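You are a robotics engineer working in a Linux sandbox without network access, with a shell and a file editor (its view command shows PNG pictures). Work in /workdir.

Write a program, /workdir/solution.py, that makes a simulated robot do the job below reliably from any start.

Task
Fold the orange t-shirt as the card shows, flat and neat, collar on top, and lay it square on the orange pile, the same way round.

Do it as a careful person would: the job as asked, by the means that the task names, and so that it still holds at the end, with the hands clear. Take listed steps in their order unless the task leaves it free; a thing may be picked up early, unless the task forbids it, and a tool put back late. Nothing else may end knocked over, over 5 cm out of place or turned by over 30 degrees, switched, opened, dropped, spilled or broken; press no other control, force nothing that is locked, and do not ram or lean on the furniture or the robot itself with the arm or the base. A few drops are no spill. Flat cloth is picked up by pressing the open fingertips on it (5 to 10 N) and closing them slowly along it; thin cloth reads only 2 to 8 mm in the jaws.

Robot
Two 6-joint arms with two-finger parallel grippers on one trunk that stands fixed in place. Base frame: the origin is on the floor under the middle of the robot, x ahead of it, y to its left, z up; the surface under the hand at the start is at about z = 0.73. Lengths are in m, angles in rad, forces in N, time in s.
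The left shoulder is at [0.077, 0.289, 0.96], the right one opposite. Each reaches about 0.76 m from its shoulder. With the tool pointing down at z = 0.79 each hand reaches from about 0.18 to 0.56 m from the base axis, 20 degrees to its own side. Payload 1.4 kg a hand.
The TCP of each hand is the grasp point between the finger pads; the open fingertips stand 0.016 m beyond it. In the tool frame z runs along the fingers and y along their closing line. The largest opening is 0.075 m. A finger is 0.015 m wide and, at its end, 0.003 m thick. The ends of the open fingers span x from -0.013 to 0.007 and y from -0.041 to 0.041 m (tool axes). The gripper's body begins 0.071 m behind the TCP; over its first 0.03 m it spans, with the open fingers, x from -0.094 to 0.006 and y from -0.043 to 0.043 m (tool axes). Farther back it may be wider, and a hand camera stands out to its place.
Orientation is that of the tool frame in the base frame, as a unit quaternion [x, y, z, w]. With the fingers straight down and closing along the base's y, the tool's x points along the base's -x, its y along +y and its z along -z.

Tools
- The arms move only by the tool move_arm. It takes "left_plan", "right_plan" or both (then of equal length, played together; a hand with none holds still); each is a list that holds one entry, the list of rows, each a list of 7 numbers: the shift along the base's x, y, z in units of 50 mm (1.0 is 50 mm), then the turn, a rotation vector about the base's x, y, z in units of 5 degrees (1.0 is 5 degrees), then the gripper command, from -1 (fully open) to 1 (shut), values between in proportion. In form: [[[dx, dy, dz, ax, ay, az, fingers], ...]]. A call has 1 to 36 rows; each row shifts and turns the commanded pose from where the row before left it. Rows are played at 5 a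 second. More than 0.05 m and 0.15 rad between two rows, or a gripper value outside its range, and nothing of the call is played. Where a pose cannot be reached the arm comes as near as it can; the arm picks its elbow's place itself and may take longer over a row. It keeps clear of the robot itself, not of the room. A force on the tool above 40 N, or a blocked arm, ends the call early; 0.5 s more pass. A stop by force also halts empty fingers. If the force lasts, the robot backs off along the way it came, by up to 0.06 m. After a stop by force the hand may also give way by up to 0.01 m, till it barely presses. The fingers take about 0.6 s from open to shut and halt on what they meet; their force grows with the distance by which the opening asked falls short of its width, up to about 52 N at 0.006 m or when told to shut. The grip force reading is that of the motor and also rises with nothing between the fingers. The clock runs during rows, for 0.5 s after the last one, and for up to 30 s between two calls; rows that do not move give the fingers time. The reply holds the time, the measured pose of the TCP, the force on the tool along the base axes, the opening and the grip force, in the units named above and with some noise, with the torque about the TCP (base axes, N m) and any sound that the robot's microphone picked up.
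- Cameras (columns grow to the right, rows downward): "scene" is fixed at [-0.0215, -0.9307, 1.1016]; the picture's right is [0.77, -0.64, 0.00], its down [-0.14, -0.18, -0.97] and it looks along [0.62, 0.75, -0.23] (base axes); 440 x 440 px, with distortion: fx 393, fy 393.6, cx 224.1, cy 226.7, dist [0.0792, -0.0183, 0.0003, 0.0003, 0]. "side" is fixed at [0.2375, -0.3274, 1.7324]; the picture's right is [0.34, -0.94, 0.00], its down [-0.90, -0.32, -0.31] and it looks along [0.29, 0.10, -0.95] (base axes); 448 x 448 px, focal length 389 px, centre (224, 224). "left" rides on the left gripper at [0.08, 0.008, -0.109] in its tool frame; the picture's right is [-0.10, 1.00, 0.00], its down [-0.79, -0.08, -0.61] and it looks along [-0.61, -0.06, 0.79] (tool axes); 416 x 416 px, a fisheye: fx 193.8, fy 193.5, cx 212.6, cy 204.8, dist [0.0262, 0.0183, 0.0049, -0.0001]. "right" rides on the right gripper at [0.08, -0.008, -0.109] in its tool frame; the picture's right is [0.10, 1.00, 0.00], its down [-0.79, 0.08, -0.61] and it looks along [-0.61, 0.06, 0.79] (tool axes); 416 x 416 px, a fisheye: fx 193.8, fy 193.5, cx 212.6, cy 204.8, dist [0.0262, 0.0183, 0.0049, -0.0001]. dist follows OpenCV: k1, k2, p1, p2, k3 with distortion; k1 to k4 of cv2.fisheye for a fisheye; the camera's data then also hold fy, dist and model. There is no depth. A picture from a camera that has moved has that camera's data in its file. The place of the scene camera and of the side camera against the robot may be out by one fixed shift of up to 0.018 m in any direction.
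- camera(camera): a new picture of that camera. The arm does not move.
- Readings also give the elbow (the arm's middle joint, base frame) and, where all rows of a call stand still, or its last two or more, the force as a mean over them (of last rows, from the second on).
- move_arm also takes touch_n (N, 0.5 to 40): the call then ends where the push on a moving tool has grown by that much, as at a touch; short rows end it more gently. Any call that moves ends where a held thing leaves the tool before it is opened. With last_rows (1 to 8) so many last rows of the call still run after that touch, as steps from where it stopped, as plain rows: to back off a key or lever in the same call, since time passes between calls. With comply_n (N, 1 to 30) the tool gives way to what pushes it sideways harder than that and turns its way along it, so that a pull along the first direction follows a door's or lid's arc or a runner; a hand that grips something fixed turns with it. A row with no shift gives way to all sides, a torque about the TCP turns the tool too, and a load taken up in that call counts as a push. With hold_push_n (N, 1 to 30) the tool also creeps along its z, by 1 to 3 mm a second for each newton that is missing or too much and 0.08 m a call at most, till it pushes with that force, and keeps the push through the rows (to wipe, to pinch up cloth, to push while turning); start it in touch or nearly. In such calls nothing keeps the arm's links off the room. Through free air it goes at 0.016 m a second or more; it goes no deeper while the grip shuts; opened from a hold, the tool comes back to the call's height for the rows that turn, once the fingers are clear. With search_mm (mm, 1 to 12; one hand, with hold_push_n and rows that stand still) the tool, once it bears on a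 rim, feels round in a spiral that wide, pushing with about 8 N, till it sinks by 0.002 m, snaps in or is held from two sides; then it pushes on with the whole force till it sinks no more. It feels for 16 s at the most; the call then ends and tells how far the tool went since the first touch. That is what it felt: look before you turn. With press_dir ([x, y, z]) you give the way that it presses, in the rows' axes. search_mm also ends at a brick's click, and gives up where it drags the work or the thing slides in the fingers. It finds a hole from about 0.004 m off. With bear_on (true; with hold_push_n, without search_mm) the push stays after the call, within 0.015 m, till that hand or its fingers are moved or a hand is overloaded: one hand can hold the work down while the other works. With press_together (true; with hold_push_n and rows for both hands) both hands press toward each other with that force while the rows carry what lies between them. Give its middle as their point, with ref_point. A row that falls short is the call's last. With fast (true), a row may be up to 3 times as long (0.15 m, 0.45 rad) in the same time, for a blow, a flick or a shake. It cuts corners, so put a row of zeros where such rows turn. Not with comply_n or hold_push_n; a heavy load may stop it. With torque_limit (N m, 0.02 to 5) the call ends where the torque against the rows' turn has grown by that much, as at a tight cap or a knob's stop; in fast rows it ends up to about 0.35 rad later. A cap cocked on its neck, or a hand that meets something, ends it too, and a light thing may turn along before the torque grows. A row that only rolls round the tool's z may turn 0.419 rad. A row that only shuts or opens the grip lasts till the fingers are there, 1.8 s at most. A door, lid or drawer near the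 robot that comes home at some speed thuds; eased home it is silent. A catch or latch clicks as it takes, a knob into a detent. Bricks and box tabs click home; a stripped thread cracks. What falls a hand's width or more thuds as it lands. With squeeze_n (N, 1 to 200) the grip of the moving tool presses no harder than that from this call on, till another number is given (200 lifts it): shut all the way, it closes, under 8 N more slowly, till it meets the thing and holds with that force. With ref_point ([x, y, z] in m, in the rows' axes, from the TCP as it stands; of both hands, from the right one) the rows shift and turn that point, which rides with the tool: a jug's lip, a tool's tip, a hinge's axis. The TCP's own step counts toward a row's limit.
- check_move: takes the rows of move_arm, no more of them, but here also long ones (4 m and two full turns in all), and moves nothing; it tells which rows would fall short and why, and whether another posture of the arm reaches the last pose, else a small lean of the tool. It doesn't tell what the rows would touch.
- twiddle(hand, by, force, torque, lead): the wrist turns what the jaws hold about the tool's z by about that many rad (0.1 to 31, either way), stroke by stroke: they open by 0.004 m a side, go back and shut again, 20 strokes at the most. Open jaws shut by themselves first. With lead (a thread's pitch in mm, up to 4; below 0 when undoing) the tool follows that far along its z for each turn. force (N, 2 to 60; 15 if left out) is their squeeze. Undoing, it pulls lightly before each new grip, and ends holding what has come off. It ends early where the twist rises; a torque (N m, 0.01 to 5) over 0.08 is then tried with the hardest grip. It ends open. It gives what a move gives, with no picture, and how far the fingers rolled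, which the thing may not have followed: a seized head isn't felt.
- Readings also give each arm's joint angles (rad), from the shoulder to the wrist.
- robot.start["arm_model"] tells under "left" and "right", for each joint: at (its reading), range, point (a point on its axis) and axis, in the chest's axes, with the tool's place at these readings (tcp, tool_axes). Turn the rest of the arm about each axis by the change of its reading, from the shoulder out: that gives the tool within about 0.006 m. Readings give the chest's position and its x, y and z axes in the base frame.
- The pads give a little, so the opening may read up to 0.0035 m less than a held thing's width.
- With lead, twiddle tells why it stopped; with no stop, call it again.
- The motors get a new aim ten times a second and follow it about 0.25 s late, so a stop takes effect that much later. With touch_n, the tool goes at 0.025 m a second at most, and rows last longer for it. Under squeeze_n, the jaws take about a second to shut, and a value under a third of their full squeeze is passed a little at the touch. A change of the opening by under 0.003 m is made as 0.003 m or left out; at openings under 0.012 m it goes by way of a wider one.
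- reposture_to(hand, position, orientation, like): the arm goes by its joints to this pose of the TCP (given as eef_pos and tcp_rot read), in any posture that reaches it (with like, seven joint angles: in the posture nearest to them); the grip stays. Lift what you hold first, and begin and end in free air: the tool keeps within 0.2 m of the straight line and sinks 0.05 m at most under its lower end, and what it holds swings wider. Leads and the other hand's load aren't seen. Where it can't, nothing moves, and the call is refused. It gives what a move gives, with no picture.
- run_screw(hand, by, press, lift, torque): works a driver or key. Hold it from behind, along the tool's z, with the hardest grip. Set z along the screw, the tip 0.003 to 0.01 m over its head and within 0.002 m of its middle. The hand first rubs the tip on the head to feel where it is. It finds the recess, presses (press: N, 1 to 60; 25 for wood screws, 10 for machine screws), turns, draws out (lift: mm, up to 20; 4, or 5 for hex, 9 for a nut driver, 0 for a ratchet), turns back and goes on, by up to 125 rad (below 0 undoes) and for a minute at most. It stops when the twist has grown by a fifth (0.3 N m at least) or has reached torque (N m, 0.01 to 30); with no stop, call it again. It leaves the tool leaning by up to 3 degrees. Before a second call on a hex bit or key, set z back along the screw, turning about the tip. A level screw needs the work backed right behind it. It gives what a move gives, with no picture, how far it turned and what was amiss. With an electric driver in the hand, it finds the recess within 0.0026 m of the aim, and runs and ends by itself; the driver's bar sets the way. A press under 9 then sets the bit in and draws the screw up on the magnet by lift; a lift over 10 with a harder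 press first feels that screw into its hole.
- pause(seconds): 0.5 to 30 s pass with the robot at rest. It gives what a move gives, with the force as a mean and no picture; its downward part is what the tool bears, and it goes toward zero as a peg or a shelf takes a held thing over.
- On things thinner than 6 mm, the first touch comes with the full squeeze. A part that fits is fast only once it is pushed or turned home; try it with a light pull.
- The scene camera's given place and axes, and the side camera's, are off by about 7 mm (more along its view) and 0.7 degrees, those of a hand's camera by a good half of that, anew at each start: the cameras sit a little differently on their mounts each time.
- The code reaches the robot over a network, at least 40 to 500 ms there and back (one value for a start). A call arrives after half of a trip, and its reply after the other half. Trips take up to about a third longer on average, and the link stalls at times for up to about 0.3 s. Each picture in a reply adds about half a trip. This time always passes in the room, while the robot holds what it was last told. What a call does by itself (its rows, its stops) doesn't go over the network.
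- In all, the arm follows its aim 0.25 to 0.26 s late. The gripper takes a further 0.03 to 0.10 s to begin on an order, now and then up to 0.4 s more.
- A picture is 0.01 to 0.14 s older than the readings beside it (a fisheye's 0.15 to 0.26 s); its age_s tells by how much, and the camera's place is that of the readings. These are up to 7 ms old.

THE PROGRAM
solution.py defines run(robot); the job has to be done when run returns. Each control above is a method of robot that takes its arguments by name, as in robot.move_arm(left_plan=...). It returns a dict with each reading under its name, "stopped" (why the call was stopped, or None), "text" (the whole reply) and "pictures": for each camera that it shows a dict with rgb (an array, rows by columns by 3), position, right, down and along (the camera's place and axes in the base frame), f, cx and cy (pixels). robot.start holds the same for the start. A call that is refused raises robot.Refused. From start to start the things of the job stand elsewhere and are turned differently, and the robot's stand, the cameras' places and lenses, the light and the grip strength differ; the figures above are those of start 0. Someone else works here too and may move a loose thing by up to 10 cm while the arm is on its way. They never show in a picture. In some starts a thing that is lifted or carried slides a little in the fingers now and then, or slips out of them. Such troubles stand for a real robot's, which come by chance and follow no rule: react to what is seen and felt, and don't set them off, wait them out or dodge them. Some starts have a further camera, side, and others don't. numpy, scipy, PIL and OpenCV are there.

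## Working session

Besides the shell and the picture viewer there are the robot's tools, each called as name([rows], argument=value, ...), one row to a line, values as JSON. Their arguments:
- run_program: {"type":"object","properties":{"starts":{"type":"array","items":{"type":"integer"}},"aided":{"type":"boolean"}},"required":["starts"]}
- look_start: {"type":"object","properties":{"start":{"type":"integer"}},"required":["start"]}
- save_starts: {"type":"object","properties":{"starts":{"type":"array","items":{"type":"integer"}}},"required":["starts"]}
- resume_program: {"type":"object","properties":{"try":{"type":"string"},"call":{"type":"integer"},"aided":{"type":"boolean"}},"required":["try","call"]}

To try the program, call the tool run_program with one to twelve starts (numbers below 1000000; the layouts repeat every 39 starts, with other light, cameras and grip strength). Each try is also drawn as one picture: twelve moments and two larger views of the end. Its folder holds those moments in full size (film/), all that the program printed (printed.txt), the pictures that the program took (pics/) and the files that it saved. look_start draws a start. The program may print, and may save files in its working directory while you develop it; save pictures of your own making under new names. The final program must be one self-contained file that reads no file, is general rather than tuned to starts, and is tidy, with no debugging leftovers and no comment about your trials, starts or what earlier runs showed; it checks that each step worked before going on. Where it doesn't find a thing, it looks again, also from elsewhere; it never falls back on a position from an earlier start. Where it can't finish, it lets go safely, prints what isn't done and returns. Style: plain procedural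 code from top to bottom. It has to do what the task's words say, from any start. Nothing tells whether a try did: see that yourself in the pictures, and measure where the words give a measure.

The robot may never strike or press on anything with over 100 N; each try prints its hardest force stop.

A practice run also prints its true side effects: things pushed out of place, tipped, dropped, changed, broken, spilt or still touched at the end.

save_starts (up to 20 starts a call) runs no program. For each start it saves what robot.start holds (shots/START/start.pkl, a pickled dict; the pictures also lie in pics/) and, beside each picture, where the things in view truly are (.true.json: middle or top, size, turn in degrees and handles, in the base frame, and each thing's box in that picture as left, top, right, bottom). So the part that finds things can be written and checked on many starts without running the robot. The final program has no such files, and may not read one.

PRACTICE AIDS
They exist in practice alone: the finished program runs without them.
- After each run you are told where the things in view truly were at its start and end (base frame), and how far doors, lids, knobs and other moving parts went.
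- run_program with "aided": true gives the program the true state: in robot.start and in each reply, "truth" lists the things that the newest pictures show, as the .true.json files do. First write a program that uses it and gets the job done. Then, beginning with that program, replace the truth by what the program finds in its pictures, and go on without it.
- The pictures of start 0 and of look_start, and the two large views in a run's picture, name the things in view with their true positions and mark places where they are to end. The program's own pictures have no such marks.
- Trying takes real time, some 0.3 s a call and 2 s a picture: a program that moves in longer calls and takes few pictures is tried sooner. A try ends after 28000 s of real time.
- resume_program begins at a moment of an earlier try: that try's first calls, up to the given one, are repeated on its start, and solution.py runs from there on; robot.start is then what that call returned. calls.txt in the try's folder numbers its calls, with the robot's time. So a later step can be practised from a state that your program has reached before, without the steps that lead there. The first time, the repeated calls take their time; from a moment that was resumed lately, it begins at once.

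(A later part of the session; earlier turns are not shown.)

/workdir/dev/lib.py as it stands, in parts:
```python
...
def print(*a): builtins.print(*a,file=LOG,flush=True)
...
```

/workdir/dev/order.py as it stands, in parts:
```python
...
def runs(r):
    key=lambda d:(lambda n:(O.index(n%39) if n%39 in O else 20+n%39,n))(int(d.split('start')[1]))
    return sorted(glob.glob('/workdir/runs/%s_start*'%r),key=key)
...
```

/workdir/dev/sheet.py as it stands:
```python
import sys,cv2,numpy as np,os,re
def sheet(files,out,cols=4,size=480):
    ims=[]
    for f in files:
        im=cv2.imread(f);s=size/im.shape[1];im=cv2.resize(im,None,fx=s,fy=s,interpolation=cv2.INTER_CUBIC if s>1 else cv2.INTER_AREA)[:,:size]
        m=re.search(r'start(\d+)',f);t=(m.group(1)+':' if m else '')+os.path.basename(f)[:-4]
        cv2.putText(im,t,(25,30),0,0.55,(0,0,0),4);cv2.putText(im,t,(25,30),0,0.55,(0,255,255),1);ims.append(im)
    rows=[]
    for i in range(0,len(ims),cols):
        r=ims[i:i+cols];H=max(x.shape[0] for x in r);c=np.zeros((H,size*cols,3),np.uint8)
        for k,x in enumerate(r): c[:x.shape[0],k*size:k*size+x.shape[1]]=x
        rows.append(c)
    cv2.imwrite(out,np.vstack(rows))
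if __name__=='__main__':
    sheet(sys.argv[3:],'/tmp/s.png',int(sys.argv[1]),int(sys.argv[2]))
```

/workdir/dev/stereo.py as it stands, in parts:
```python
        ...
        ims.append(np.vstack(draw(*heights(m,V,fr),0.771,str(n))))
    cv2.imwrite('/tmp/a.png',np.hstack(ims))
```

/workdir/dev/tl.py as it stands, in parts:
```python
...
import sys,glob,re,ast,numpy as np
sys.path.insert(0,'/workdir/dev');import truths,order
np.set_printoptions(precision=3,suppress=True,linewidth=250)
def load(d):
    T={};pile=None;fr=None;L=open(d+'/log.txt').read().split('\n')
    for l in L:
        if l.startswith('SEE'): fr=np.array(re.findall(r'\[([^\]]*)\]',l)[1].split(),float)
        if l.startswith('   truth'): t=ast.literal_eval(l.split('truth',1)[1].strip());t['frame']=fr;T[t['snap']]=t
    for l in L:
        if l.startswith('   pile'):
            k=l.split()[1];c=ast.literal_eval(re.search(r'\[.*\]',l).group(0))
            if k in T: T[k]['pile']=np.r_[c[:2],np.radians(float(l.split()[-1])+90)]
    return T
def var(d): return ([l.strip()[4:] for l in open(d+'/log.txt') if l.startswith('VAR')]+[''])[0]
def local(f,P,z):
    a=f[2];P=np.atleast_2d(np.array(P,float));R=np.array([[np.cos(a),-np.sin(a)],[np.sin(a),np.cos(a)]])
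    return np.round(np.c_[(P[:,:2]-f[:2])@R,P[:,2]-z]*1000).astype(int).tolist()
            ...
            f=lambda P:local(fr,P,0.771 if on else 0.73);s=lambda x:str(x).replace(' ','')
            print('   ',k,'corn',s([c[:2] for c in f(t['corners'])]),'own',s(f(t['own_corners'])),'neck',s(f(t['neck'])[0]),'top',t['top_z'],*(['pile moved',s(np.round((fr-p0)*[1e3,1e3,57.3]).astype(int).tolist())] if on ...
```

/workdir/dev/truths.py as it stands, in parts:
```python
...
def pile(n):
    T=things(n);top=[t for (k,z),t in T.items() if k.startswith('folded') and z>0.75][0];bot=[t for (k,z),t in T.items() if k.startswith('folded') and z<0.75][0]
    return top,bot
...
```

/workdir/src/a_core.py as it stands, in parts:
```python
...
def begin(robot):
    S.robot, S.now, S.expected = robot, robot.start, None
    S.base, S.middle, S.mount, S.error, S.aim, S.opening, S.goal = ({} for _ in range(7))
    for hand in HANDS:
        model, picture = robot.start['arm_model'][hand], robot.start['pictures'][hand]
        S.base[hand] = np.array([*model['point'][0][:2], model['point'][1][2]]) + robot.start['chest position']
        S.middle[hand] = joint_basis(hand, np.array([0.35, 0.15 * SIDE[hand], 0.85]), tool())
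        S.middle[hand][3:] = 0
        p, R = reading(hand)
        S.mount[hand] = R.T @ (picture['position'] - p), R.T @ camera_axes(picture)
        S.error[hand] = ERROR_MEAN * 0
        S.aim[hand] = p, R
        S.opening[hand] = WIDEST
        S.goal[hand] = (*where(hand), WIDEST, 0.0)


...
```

```bash
cd /workdir && python3 - <<'EOF'
import sys,glob,re,ast;sys.path.insert(0,'/workdir/dev')
from tl import *
s=lambda x:str(x).replace(' ','')
for d in order.runs('014'):
    n=int(d.split('start')[1])
    TT=[ast.literal_eval(l.split('truth',1)[1].strip()) for l in open(d+'/log.txt') if l.startswith('   truth')]
    names=[re.match(r'.*v\d+_(.*)_scene.jpg',f).group(1) for f in sorted(glob.glob(d+'/v*_scene.jpg'))]
    T=dict(zip(names,TT));L=open(d+'/log.txt').read()
    fr=np.array(re.findall(r'\[([^\]]*)\]',re.search('SEE round.*',L).group(0))[1].split(),float)
    tp=truths.pile(n)[0];p0=np.r_[tp['centre'][:2],np.radians(tp['yaw']+90)]
    t=T['round'];print(n,var(d));c=np.array(local(fr,t['corners'],.73));fold=np.sort(c[:,0])[:2].mean()
    o=np.array(local(fr,t['own_corners'],.73));nk=local(fr,t['neck'],.73)[0][0]
    e=T.get('end2');c2=np.array(local(p0,e['corners'],.771));f2=np.sort(c2[:,0])[:2].mean();n2=local(p0,e['neck'],.771)[0]
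    print('    table len %d hem short %s -> final len %d fold %d neck %s top %s'%(nk-fold,nk-o[:2,0],n2[0]-f2,f2,n2,e['top_z']), s(c2[:,:2].tolist()))
EOF
sed -n 1,75p dev/e9.py
```

```text
9 flip 0 hem 0.03 -0.006 leans (29, 27) release 0.02 0.797 25 len 0.227 -0.01 0.05
    table len 227 hem short [ 2 42] -> final len 210 fold -104 neck [106, -6, 23] top 0.81 [[-113,-83],[100,-92],[121,76],[-95,115]]
12 flip 1 hem 0.022 -0.002 leans (40, 16) release 0.02 0.797 25 len 0.227 -0.01 0.05
    table len 231 hem short [20 27] -> final len 193 fold -95 neck [98, 11, 6] top 0.82 [[-81,-91],[101,-87],[100,78],[-110,85]]
14 flip 2 hem 0.03 -0.01 leans (29, 27) release 0.035 0.792 25 len 0.227 -0.01 0.05
    table len 229 hem short [13 15] -> final len 117 fold -130 neck [-13, 109, 29] top 0.818 [[-159,-37],[63,-120],[114,73],[-102,119]]
8 flip 3 hem 0.03 -0.006 leans (40, 16) release 0.035 0.792 25 len 0.227 -0.01 0.05
    table len 238 hem short [21 54] -> final len 206 fold -107 neck [99, -6, 4] top 0.816 [[-113,-96],[85,-107],[114,72],[-102,104]]
15 flip 0 hem 0.022 -0.002 leans (29, 27) release 0.035 0.792 8 len 0.227 -0.01 0.05
    table len 232 hem short [19 29] -> final len 195 fold -98 neck [97, -6, 7] top 0.81 [[97,-100],[119,95],[-82,113],[-114,-75]]
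19 flip 1 hem 0.03 -0.01 leans (40, 16) release 0.035 0.792 8 len 0.227 -0.01 0.05
    table len 232 hem short [14 13] -> final len 210 fold -103 neck [107, 5, 23] top 0.807 [[-100,-98],[107,-96],[130,66],[-106,99]]
0 flip 2 hem 0.03 -0.006 leans (29, 27) release 0.02 0.797 25 len 0.234 -0.008 0.056
    table len 234 hem short [13 27] -> final len 201 fold -93 neck [108, 1, 11] top 0.808 [[-91,-108],[121,-87],[124,83],[-96,95]]
10 flip 3 hem 0.022 -0.002 leans (40, 16) release 0.02 0.797 25 len 0.234 -0.008 0.056
    table len 230 hem short [ 0 25] -> final len 216 fold -107 neck [109, -1, 2] top 0.809 [[-105,-140],[117,-55],[106,102],[-110,70]]
3 flip 0 hem 0.03 -0.01 leans (29, 27) release 0.035 0.792 25 len 0.234 -0.008 0.056
    table len 238 hem short [33 25] -> final len 197 fold -105 neck [92, -11, 13] top 0.807 [[78,-110],[121,67],[-88,106],[-123,-91]]
11 flip 1 hem 0.03 -0.006 leans (40, 16) release 0.035 0.792 25 len 0.234 -0.008 0.056
    table len 236 hem short [13 12] -> final len 193 fold -91 neck [102, -7, 6] top 0.81 [[-108,-93],[106,-108],[126,88],[-75,101]]
1 flip 2 hem 0.022 -0.002 leans (29, 27) release 0.035 0.792 8 len 0.234 -0.008 0.056
    table len 238 hem short [29 17] -> final len 225 fold -97 neck [128, -12, 5] top 0.813 [[-113,-88],[108,-97],[133,83],[-82,110]]
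16 flip 3 hem 0.03 -0.01 leans (40, 16) release 0.035 0.792 8 len 0.234 -0.008 0.056
    table len 230 hem short [25 20] -> final len 222 fold -106 neck [116, -2, 16] top 0.802 [[104,-101],[115,89],[-96,105],[-116,-92]]
DRY=False
def seq(*W): return {h:[w[h] for w in W] for h in W[0]}
HALF_WIDTH=0.103
def cut(outline,lo,hi):
    return np.c_[outline[:,0],np.clip(outline[:,1],lo,hi)]
def folded(lo,hi):
    pts=[(0,min(hi,0.182))]+[p for p in OUTLINE if lo<p[1]<hi and p[0]>0.01]+[(0,max(lo,-0.182))]
    if hi<0.18: pts.insert(1,(0.474,hi))
    if lo>-0.18: pts.insert(-1,(0.474,lo))
    return np.array(pts)
def rect(u0,u1,w): return np.array([(u0,w),(u1,w),(u1,-w),(u0,-w)])
PILE=rect(-0.1145,0.1145,0.102)
def line(pts,a,b,gate=0.03):
    e=None if DRY else edge(pts,a,b,gate)
    if e is None and not DRY: note('NOEDGE',a,b)
    return np.array([a,b],float) if e is None else e
def see(name,outline,guess,z=TABLE+CLOTH):
    mid=(outline.min(0)+outline.max(0))/2
    V=look(placed(guess,mid))
    if DRY: return guess,None
    f,cover,pts=locate(V,outline,guess,z);note('SEE',name,'guess',guess,'found',f,'cover %.2f'%cover)
    c=placed(f,mid);r=0.33 if len(outline)>4 else 0.2
    save(name,composite(V,z,x=(c[0]-r,c[0]+r),y=(c[1]-r,c[1]+r),res=r/250,marks=[placed(f,outline)]));snap(name,'scene')
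    pts=local_to(f,pts);return f,pts[np.abs(outline_distance(outline,pts))<0.06]
def pile_views(pile):
    V=[]
    for d,yaw in(((0.06,0),0),((0.0,-0.06),-90)):
        p=at_height(pile[:2]+d,0.985)
        move({'right':[raised('right',0.9),(p,tool(yaw,0),WIDEST)]},rest=3);V+=take('right')
    return V
def edge_views(pile):
    V=[]
    for d,yaw in(((-0.105,0),0),((0,0.1),-70),((0.115,0),0),((0,-0.1),40)):
        R=tool(yaw,0);cam=at_height(placed(pile,d),1.03)
        for _ in range(2):
            tip=cam-R@(S.mount['right'][0]-TIP);R=reachable('right',tip,tool(yaw,0))
        move({'right':[raised('right',0.88),(tip,R,WIDEST)]},rest=3);V+=take('right')
    return V
def top_views(name,pile):
    V=[];c=at_height(pile[:2],0.79)
    for d in((-0.06,0.07),(0.07,0.07),(0.07,-0.07),(-0.06,-0.07),(0,0)):
        cam=at_height(placed(pile,d),1.04);a=c-cam;R0=tool(-30,0.7*np.degrees(np.arctan2(np.hypot(*a[:2]),-a[2])),np.degrees(np.arctan2(a[1],a[0])));R=R0
        for _ in range(2):
            tip=cam-R@(S.mount['right'][0]-TIP);R=reachable('right',tip,R0)
        move({'right':[raised('right',0.87),(tip,R,WIDEST)][len(V)>0:]},rest=3);V+=take('right')
    if not DRY:
        pickle.dump([(v.hand,v.picture) for v in V],open('set_%s.pkl'%name,'wb'));snap(name,'scene')
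        pickle.dump({k:getattr(S,k) for k in('error','mount','base','middle')}|{'pile':pile},open('state.pkl','wb'))
    return V
def fold_end(view,T):
    p=local_to(T,rim_points(view,0.79)[0]);band=p[(p[:,0]>-0.1)&(p[:,0]<-0.06)&(np.abs(p[:,1])<0.17)&(np.abs(p[:,1])>0.05)]
    l,r,n=band[band[:,1]>0,1],band[band[:,1]<0,1],p[(np.abs(p[:,1])<0.06)&(p[:,0]<-0.07)&(p[:,0]>-0.18),0]
    return [np.median(x) if len(x)>2 else np.nan for x in(l,r,n)]
def grab(name,grips,opening,inward,push=7):
    for k in range(3):
        G={h:(p+0.005*k*np.asarray(inward),R) for h,(p,R) in grips.items()}
        if pinch(G,opening+0.004*k,push): return k
        note('MISSED',name,k)
        move({h:[(G[h][0]+0.006*UP,),(None,None,opening),(G[h][0]+0.04*UP,)] for h in G},speed=0.1)
    raise Failed(name)
def far_hold(tip,angle):
    options=sorted([(l+0.5*more,l,more) for l in range(42,81,3) for more in(10,20,30)])
    return max([facing('left',l,angle+more) for _,l,more in options],key=lambda R:min(room('left',tip,R),0.02))
def run(robot):
    begin(robot)
    order=[9,12,14,8,15,19,0,10,3,11,1,16];i=order.index(START%39);short=START>=39
    fv=(i+START//39)%4;HW=0.1015;vA=-(HW+0.008);xe=0.675
    swH,eH=[(0.03,-0.006),(0.022,-0.002),(0.03,-0.01)][i%3]
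    leans=[(29,27),(40,16)][i%2];swF,zF,tF=[(0.02,0.797,25),(0.035,0.792,25),(0.035,0.792,8)][(i//2)%3];LEN,inset,w=[(0.227,-0.01,0.05),(0.234,-0.008,0.056)][i//6];side=0.021
    note('VAR','flip',fv,'hem',swH,eH,'leans',leans,'release',swF,zF,tF,'len',LEN,inset,w)
    frame,views=survey();c0=frame[1];h0=frame[0]
    if DRY: pile=DRYPILE
    else:
        pile,cover=spot(views,PILE,np.radians(np.arange(-44,45,4)),0.76,lambda xy:outline_distance(OUTLINE,local_to(frame,xy.reshape(-1,2))).reshape(xy.shape[:2])>0.08);note('pile0',pile,cover)
    q=-np.pi/2;yc=min(c0+0.095,0.18)
```

```bash
cd /workdir && cat > dev/pilecrop.py <<'EOF'
"""pilecrop.py RUN name [cols size]: scene pictures cropped round the pile"""
import sys,glob,json,re;sys.path.insert(0,'/workdir/dev')
import cv2,numpy as np,truths,order
cols=int(sys.argv[3]) if len(sys.argv)>3 else 4;size=int(sys.argv[4]) if len(sys.argv)>4 else 450
ims=[]
for d in order.runs(sys.argv[1]):
  n=int(d.split('start')[1])
  for name in sys.argv[2].split(','):
    f=sorted(glob.glob(d+'/v*_%s_scene.jpg'%name))
    if not f: continue
    c=json.load(open(d+'/pics/000_scene.json'));p=np.r_[truths.pile(n)[0]['centre'][:2],0.79]-c['position']
    x,y,z=[p@np.array(c[k]) for k in('right','down','along')];u,v=c['cx']+c['f']*x/z,c['cy']+c['f']*y/z;r=c['f']*0.2/z;s=size/(2*r)
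    im=cv2.warpAffine(cv2.imread(f[-1]),np.array([[s,0,size/2-s*u],[0,s,size*0.36-s*v]]),(size,int(size*0.75)),flags=cv2.INTER_CUBIC)
    cv2.putText(im,'%d %s'%(n,name),(5,18),0,0.55,(0,0,0),4);cv2.putText(im,'%d %s'%(n,name),(5,18),0,0.55,(0,255,255),1);ims.append(im)
while len(ims)%cols: ims.append(ims[0]*0)
cv2.imwrite('/tmp/a.png',np.vstack([np.hstack(ims[i:i+cols]) for i in range(0,len(ims),cols)]))
EOF
python3 dev/pilecrop.py 022 end2
```

```text
(no output)
```

View /tmp/a.png

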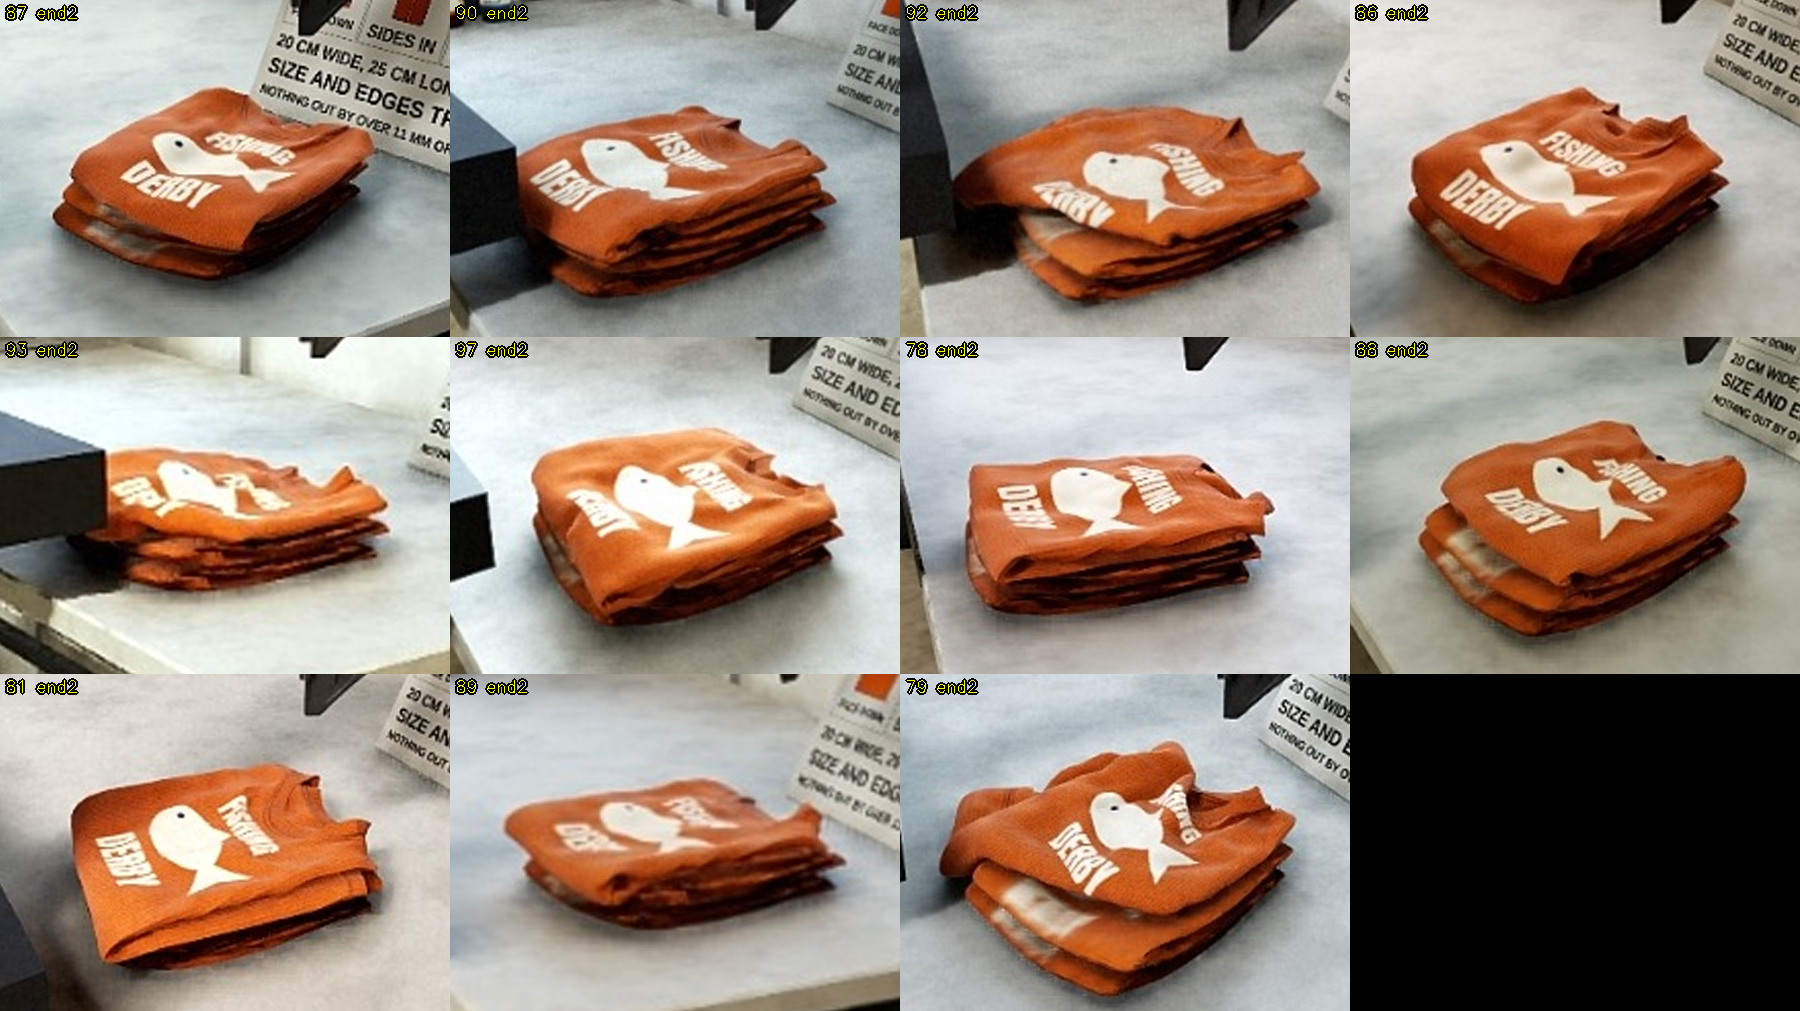

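```bash
cd /workdir && python3 dev/tl.py 022 carry laid end2 | grep -A3 -E "^(87|90|86|97|78|88|81|89)" | grep -v "^--" | sed 's/own.*neck/neck/; s/pile moved.*//' ; python3 - <<'EOF'
import sys;sys.path.insert(0,'/workdir/dev')
from tl import *
for n in (87,90,86,97,78,88,81,89):
    d=f'/workdir/runs/022_start{n}';T=load(d);t=T['carry'];L=open(d+'/log.txt').read().split('\n')
    i=[k for k,l in enumerate(L) if l.startswith('HOLD turn_over')][0]
    f=lambda l:np.array([x.split() for x in re.findall(r'[lr] \[([^\]]*)\]',l)],float)
    fr=t['pile'];P=np.array([x for x in re.findall(r'PILE \[([^\]]*)\]','\n'.join(L))[-1].split()],float)
    j=[k for k in range(i,len(L)) if L[k].startswith('  t=')][0]
    print(n,'centre',local(fr,t['centre'],.771),'hands',local(fr,f(L[i-1]),.771) ,'->',local(fr,f(L[j]),.771),'pile est',np.round(local(fr,np.r_[P[:2],.771],.771)[0][:2]+[np.degrees(P[2]-fr[2])],1))
EOF
python3 dev/sheet.py 4 440 runs/022_start{90,78,81,89}/v*carry_scene.jpg runs/022_start{90,78,81,89}/v*laid_right.jpg
```

```text
87 flip 0 drift 0 open 0.058 pat 0
    carry corn [[-137,-112],[-90,-120],[-123,84],[-164,70]] neck [-168,2,227] top 1.02 
    laid corn [[-117,-112],[53,-103],[74,71],[-100,81]] neck [32,-13,45] top 0.822 
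    end2 corn [[-122,-108],[86,-112],[94,82],[-99,85]] neck [100,-18,2] top 0.807 
90 flip 1 drift 0 open 0.066 pat 0
    carry corn [[-135,-114],[-84,-102],[-97,73],[-147,99]] neck [-151,2,223] top 1.013 
    laid corn [[-110,-107],[58,-96],[55,94],[-119,85]] neck [39,2,29] top 0.816 
    end2 corn [[-114,-105],[98,-92],[80,106],[-119,90]] neck [102,9,2] top 0.803 
86 flip 0 drift 0.8 open 0.066 pat 4
    carry corn [[-167,-83],[-99,-108],[-95,78],[-141,89]] neck [-165,-6,231] top 1.015 
    laid corn [[-117,-115],[44,-98],[48,89],[-111,80]] neck [19,-4,37] top 0.821 
    end2 corn [[-117,-112],[89,-100],[85,88],[-104,91]] neck [89,-4,10] top 0.808 
97 flip 2 drift 0.8 open 0.066 pat 0
    carry corn [[-102,-104],[-92,96],[-146,101],[-181,-63]] neck [-172,-2,211] top 1.011 
    laid corn [[47,-93],[52,106],[-104,110],[-127,-105]] neck [26,-3,36] top 0.82 
    end2 corn [[95,-95],[94,105],[-103,113],[-127,-98]] neck [89,-15,9] top 0.805 
78 flip 0 drift 0 open 0.058 pat 4
    carry corn [[-112,-99],[-91,92],[-136,93],[-166,-71]] neck [-149,8,232] top 1.019 
    laid corn [[76,-98],[76,62],[-107,97],[-124,-102]] neck [47,1,35] top 0.818 
    end2 corn [[-118,-102],[111,-95],[114,83],[-100,97]] neck [105,-6,2] top 0.803 
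88 flip 1 drift 0 open 0.066 pat 4
    carry corn [[-169,-74],[-70,-79],[-74,85],[-131,106]] neck [-156,-1,221] top 1.023 
    laid corn [[-91,-94],[52,-96],[67,92],[-85,93]] neck [31,1,34] top 0.834 
    end2 corn [[-98,-86],[112,-95],[133,82],[-79,105]] neck [118,-22,1] top 0.809 
81 flip 2 drift 0 open 0.058 pat 0
    carry corn [[-111,-106],[-86,94],[-140,94],[-133,-110]] neck [-150,0,240] top 1.027 
    laid corn [[72,-112],[69,89],[-103,105],[-135,-100]] neck [47,-6,30] top 0.817 
    end2 corn [[70,-123],[92,99],[-109,108],[-138,-98]] neck [104,-2,3] top 0.805 
89 flip 0 drift 0.8 open 0.066 pat 0
    carry corn [[-143,-96],[-120,-86],[-84,90],[-131,102]] neck [-150,15,228] top 1.018 
    laid corn [[-141,-77],[44,-104],[68,89],[-115,117]] neck [33,4,35] top 0.82 
    end2 corn [[-141,-75],[82,-99],[106,84],[-113,116]] neck [101,-6,2] top 0.803 
87 centre [[-135, -18, 123]] hands [[-127, 69, 227], [-134, -70, 224]] -> [[73, 54, 34], [56, -76, 21]] pile est [ 0.  0. -2.]
90 centre [[-131, -13, 128]] hands [[-137, 70, 229], [-137, -77, 218]] -> [[59, 65, 29], [46, -75, 24]] pile est [-7.  -5.  -0.1]
86 centre [[-134, -8, 135]] hands [[-139, 62, 235]] -> [[48, 57, 35], [37, -73, 24]] pile est [-10.   -3.    0.3]
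97 centre [[-134, 0, 124]] hands [[-137, 80, 226], [-141, -72, 219]] -> [[54, 73, 29], [37, -76, 23]] pile est [-6.  -5.  -1.3]
78 centre [[-128, -2, 130]] hands [[-128, 65, 243]] -> [[76, 51, 33], [62, -85, 26]] pile est [-1.  -7.  -0.8]
88 centre [[-122, 0, 140]] hands [[-124, 89, 230], [-130, -70, 220]] -> [[63, 88, 36], [57, -67, 26]] pile est [ 2.  -1.  -1.5]
81 centre [[-125, -4, 134]] hands [[-132, 83, 240], [-135, -66, 227]] -> [[74, 76, 31], [52, -66, 20]] pile est [-3.   6.  -0.6]
89 centre [[-130, 9, 134]] hands [[-130, 73, 232], [-140, -73, 217]] -> [[59, 62, 31], [42, -80, 26]] pile est [-2.  -5.  -1.4]
```

View /tmp/s.png

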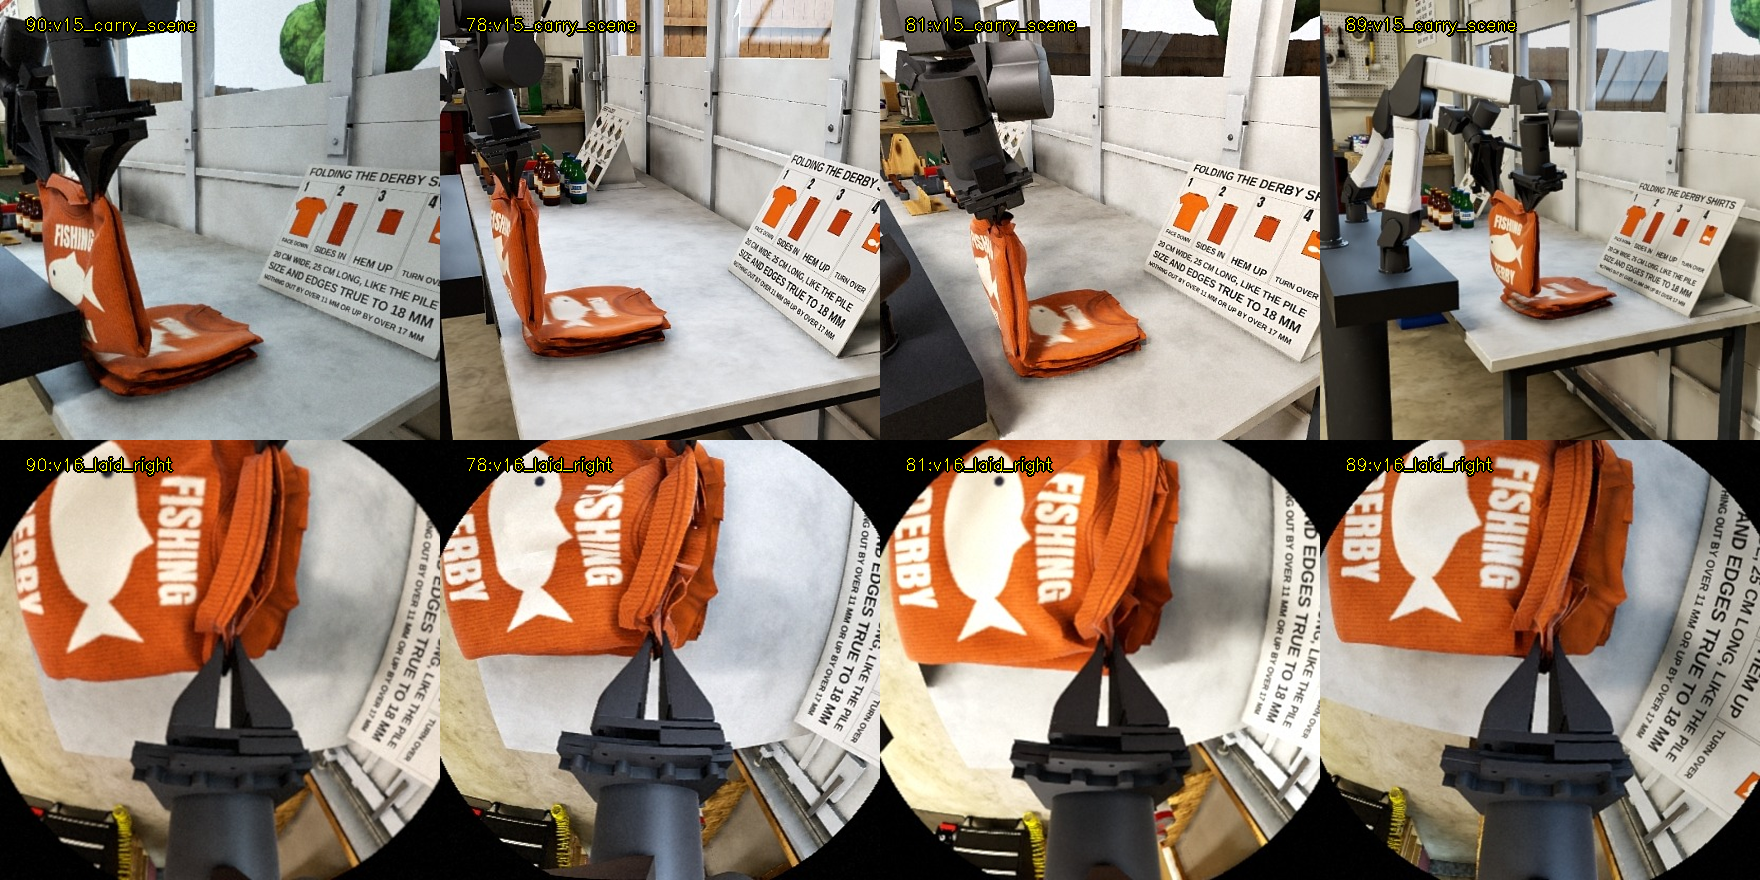

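```bash
cd /workdir && python3 dev/sheet.py 4 440 runs/022_start88/v*{carry_scene,laid_scene,laid_right,end0_scene}.jpg; awk '/PINCH turn_over/{f=1} f' runs/022_start88/log.txt | grep -v "^   truth" | cut -c1-260 | head -12; grep -n "t=2[34]" runs/022_start88/log.txt | cut -c1-200 | head -3
```

```text
PINCH turn_over_onto_pile ['0.0060', '0.0065']
  t=241.7 w=1417 l [ 0.243  -0.4022  0.9954] err[ -1   4 -10] F[ 1 -2  1] w0.0060 g39 r [ 0.2616 -0.5596  0.9884] err[-1  4 -3] F[-2  6 -2] w0.0065 g29 
  t=242.9 w=1431 l [ 0.2463 -0.404   1.0011] err[ 2  2 -4] F[ 1 -1  1] w0.0060 g39 r [ 0.2619 -0.5623  0.9905] err[ 0  2 -1] F[-2  4 -4] w0.0065 g30 
HOLD turn_over_onto_pile ['0.0060', '0.0065']
   pile carry [0.381, -0.475, 0.761] -82.0
  t=248.0 w=1502 l [ 0.4308 -0.3788  0.807 ] err[-8 -5  4] F[-6 10  3] w0.0060 g39 r [ 0.447  -0.5335  0.797 ] err[-2 -1  3] F[-5  4  3] w0.0065 g29 
   pile laid [0.381, -0.475, 0.761] -82.0
  t=253.8 w=1590 l [ 0.5077 -0.3378  0.8464] err[  4   8 -21] F[ 5 -8 -4] w0.0498 g0 r [ 0.5176 -0.5269  0.8462] err[ -2  -3 -11] F[ 4 -2  0] w0.0500 g0 
  t=257.9 w=1601 l [0.3655 0.1956 0.9739] err[ 6 -4  4] F[4 0 2] w0.0498 g0 
  t=261.1 w=1604 r [ 0.4061 -0.4643  0.9368] err[-1  0  1] F[ 4 -2  2] w0.0747 g0 
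  t=263.6 w=1608 r [ 0.5134 -0.466   0.9285] err[-3  3 -3] F[-9  1 -3] w0.0747 g0 
  t=266.5 w=1613 r [ 0.5619 -0.5883  0.9379] err[-2 -6 -7] F[-7  5 -2] w0.0747 g0 
124:  t=231.6 w=1289 l [ 0.2826 -0.019   0.7499] err[-1  0 -3] F[ 1 -1 -3] w0.0060 g39 r [ 0.345  -0.1609  0.7539] err[ 1 -2 -3] F[ 0  0 -2] w0.0065 g30 
126:  t=241.7 w=1417 l [ 0.243  -0.4022  0.9954] err[ -1   4 -10] F[ 1 -2  1] w0.0060 g39 r [ 0.2616 -0.5596  0.9884] err[-1  4 -3] F[-2  6 -2] w0.0065 g29 
127:  t=242.9 w=1431 l [ 0.2463 -0.404   1.0011] err[ 2  2 -4] F[ 1 -1  1] w0.0060 g39 r [ 0.2619 -0.5623  0.9905] err[ 0  2 -1] F[-2  4 -4] w0.0065 g30 
```

View /tmp/s.png

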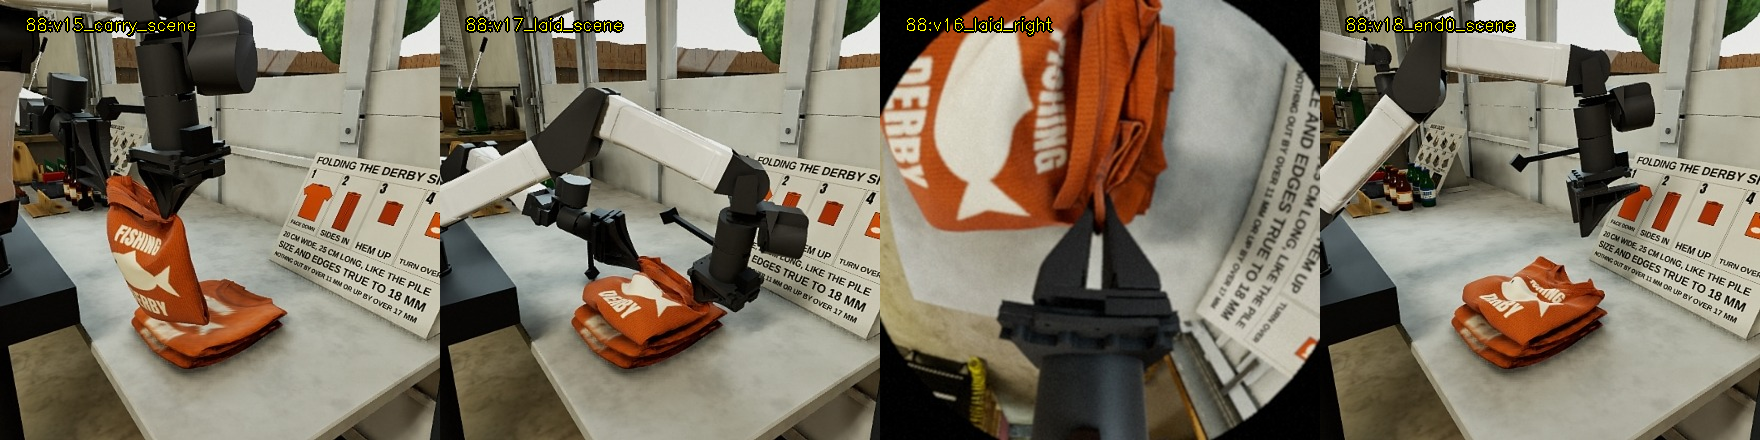

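```bash
cd /workdir && python3 - <<'EOF'
import re
for n in (92,97,89,79):
    d=f'runs/022_start{n}';L=open(d+'/log.txt').read().split('\n')
    ts=[(float(re.match(r'  t=([\d.]+)',l).group(1)),k) for k,l in enumerate(L) if l.startswith('  t=')]
    calls=[float(l.split()[1]) for l in open(d+'/calls.txt') if 'move_arm' in l]
    for c in calls:
        if min(abs(c-t) for t,_ in ts)>0.25:
            k=[k for t,k in ts if t>c][0];st=[l for l in L[:k] if l.startswith('STEP')][-1]
            p=[kk for t,kk in ts if t<c][-1]
            print(n,c,st,'\n   ',L[p][:150],'\n   ',L[k][:150])
EOF
grep -c "out of reach" runs/022*/log.txt; grep -h "out of reach" runs/022_start{79,92,88,78,90,93}/log.txt | cut -c1-330
```

```text
92 228.0 STEP turn_over_onto_pile 
      t=226.8 w=1319 l [ 0.2652 -0.0393  0.7372] err[-3  2  0] F[-3  7 19] w0.0582 g0 r [ 0.3197 -0.1715  0.7377] err[-4 -2  1] F[-1  0 14] w0.0575 g0  
      t=234.9 w=1431 l [ 0.2715 -0.0449  0.7373] err[ 3 -4  0] F[-2  4 11] w0.0036 g16 r [ 0.3231 -0.1694  0.7375] err[-1  0  0] F[-2  0 12] w0.0042 g50 
92 245.1 STEP turn_over_onto_pile 
      t=236.7 w=1456 l [ 0.2708 -0.043   0.7539] err[-1  2 -1] F[ 1  0 -2] w0.0034 g15 r [ 0.3227 -0.1699  0.7552] err[ 0 -1  0] F[ 2 -1 -2] w0.0042 g51  
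      t=245.8 w=1559 l [ 0.1877 -0.3408  1.0095] err[-2  3 -4] F[-2  9 -4] w0.0034 g15 r [ 0.2183 -0.4785  0.9954] err[-1  3 -4] F[-2  4 -3] w0.0039 g51 
92 276.7 STEP turn_over_onto_pile 
      t=268.6 w=1675 r [ 0.4033 -0.4179  0.9144] err[1 1 0] F[-4  2 -1] w0.0749 g0  
      t=278.1 w=1713 r [ 0.46   -0.3137  0.8424] err[ 6 -2  1] F[ 0  0 -2] w0.0484 g0 
92 286.2 STEP turn_over_onto_pile 
      t=278.1 w=1713 r [ 0.46   -0.3137  0.8424] err[ 6 -2  1] F[ 0  0 -2] w0.0484 g0  
      t=292.1 w=1796 r [ 0.2782 -0.4858  0.8329] err[ 5 -5  2] F[ 0  1 -3] w0.0452 g0 
92 300.0 STEP turn_over_onto_pile 
      t=292.1 w=1796 r [ 0.2782 -0.4858  0.8329] err[ 5 -5  2] F[ 0  1 -3] w0.0452 g0  
      t=304.4 w=1871 r [ 0.3431 -0.4731  0.8314] err[ 4 -6  0] F[0 1 0] w0.0452 g0 
97 138.8 STEP fold_hem_up 
      t=136.1 w=722 l [0.2464 0.0452 0.7355] err[ 0 -2 -1] F[-2  2 11] w0.0310 g0 r [ 0.2571 -0.1106  0.7364] err[1 0 0] F[-3 -2 10] w0.0310 g0  
      t=140.1 w=760 l [0.2506 0.0408 0.7363] err[ 5 -6  0] F[ 1  0 10] w0.0031 g54 r [ 0.2628 -0.1071  0.736 ] err[7 4 0] F[-3  0  8] w0.0029 g54 
97 208.1 STEP turn_over_onto_pile 
      t=206.9 w=1116 l [ 0.2758 -0.0289  0.738 ] err[-3  2  1] F[-3  8 19] w0.0656 g0 r [ 0.3337 -0.1688  0.7378] err[-4 -2  1] F[ 2 -3 14] w0.0660 g0  
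      t=210.2 w=1163 l [ 0.2991 -0.0303  0.738 ] err[ -3 -10   1] F[-4  2 10] w0.0075 g8 r [ 0.3508 -0.1564  0.7378] err[-11   0   1] F[-4 -2 13] w0.0059 
97 220.4 STEP turn_over_onto_pile 
      t=212.2 w=1190 l [ 0.2948 -0.0263  0.7563] err[-4  4  0] F[ 1  0 -3] w0.0044 g54 r [ 0.3424 -0.1583  0.7537] err[-8 -2 -2] F[ 1  0 -3] w0.0057 g40  
      t=221.3 w=1299 l [ 0.2093 -0.3177  1.0027] err[-5  8 -2] F[-1  9 -4] w0.0044 g54 r [ 0.2036 -0.4715  0.9902] err[-5 -1 -1] F[-2  4 -3] w0.0055 g39 
97 257.1 STEP turn_over_onto_pile 
      t=248.5 w=1476 r [ 0.4045 -0.437   0.9144] err[-7  2  0] F[-5  2 -2] w0.0726 g0  
      t=258.4 w=1520 r [ 0.4786 -0.3682  0.8412] err[ 1 -3  0] F[-1 -1 -2] w0.0475 g0 
97 266.7 STEP turn_over_onto_pile 
      t=258.4 w=1520 r [ 0.4786 -0.3682  0.8412] err[ 1 -3  0] F[-1 -1 -2] w0.0475 g0  
      t=272.6 w=1624 r [ 0.2607 -0.491   0.8317] err[ 0 -7  1] F[-1  0 -2] w0.0444 g0 
97 280.6 STEP turn_over_onto_pile 
      t=272.6 w=1624 r [ 0.2607 -0.491   0.8317] err[ 0 -7  1] F[-1  0 -2] w0.0444 g0  
      t=285.3 w=1714 r [ 0.3277 -0.4928  0.8343] err[ 0 -6  3] F[ 0  0 -2] w0.0444 g0 
89 221.3 STEP turn_over_onto_pile 
      t=220.1 w=1191 l [0.2694 0.0104 0.7345] err[-3  3 -3] F[-3  6 16] w0.0671 g0 r [ 0.3221 -0.1321  0.7363] err[-4 -2 -1] F[-1 -1 15] w0.0671 g0  
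      t=223.7 w=1249 l [0.2968 0.012  0.7359] err[ 0 -5 -1] F[-4  2  9] w0.0070 g28 r [ 0.3424 -0.1217  0.7383] err[-8 -1  2] F[-3 -2 12] w0.0078 g11 
89 270.5 STEP turn_over_onto_pile 
      t=261.6 w=1567 r [ 0.5321 -0.3559  0.9265] err[-5 -1  0] F[-6  2 -1] w0.0745 g0  
      t=271.9 w=1617 r [ 0.5684 -0.2564  0.8383] err[-3 -5 -3] F[ 0 -1 -2] w0.0480 g0 
89 280.5 STEP turn_over_onto_pile 
      t=271.9 w=1617 r [ 0.5684 -0.2564  0.8383] err[-3 -5 -3] F[ 0 -1 -2] w0.0480 g0  
      t=286.5 w=1726 r [ 0.3861 -0.4211  0.8306] err[-1 -5  0] F[ 0  0 -1] w0.0452 g0 
89 294.6 STEP turn_over_onto_pile 
      t=286.5 w=1726 r [ 0.3861 -0.4211  0.8306] err[-1 -5  0] F[ 0  0 -1] w0.0452 g0  
      t=299.4 w=1832 r [ 0.4516 -0.4079  0.8302] err[-1 -4 -1] F[ 0  1 -1] w0.0452 g0 
79 135.6 STEP fold_hem_up 
      t=132.4 w=720 l [0.2485 0.0645 0.7342] err[-2  2 -2] F[-1  1 11] w0.0307 g0 r [ 0.2456 -0.0941  0.7359] err[0 2 0] F[-1 -3 11] w0.0307 g0  
      t=136.8 w=758 l [0.253  0.0608 0.7343] err[ 3 -2 -2] F[-1  0 10] w0.0023 g53 r [ 0.2512 -0.0918  0.7362] err[6 5 0] F[-2  0  8] w0.0030 g53 
79 252.9 STEP turn_over_onto_pile 
      t=244.4 w=1352 l [ 0.2842 -0.0327  0.754 ] err[-2  1 -3] F[ 1  1 -3] w0.0033 g53 r [ 0.3306 -0.1569  0.7555] err[-3  1  0] F[ 2  0 -2] w0.0046 g53  
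      t=254.2 w=1466 l [ 0.2054 -0.4301  1.0095] err[ 2  2 -3] F[-3  8  0] w0.0033 g53 r [ 0.248  -0.5577  0.9964] err[-2  3 -3] F[ 2 -4  2] w0.0046 g54 
79 291.4 STEP turn_over_onto_pile 
      t=282.7 w=1631 r [ 0.4203 -0.4834  0.9132] err[ 0  2 -1] F[ 7 -3  1] w0.0749 g0  
      t=293.0 w=1691 r [ 0.463  -0.3646  0.8438] err[ 3 -2  3] F[-1 -1 -2] w0.0482 g0 
79 301.3 STEP turn_over_onto_pile 
      t=293.0 w=1691 r [ 0.463  -0.3646  0.8438] err[ 3 -2  3] F[-1 -1 -2] w0.0482 g0  
      t=307.4 w=1785 r [ 0.3068 -0.5601  0.8314] err[ 2 -5  0] F[ 0  1 -2] w0.0452 g0 
79 315.4 STEP turn_over_onto_pile 
      t=307.4 w=1785 r [ 0.3068 -0.5601  0.8314] err[ 2 -5  0] F[ 0  1 -2] w0.0452 g0  
      t=320.0 w=1867 r [ 0.3698 -0.5328  0.8318] err[ 2 -1  1] F[ 0  1 -1] w0.0452 g0 
runs/022_start78/log.txt:0
runs/022_start79/log.txt:0
runs/022_start81/log.txt:0
runs/022_start86/log.txt:0
runs/022_start87/log.txt:0
runs/022_start88/log.txt:0
runs/022_start89/log.txt:0
runs/022_start90/log.txt:0
runs/022_start92/log.txt:0
runs/022_start93/log.txt:0
runs/022_start94/log.txt:9
runs/022_start97/log.txt:0
```

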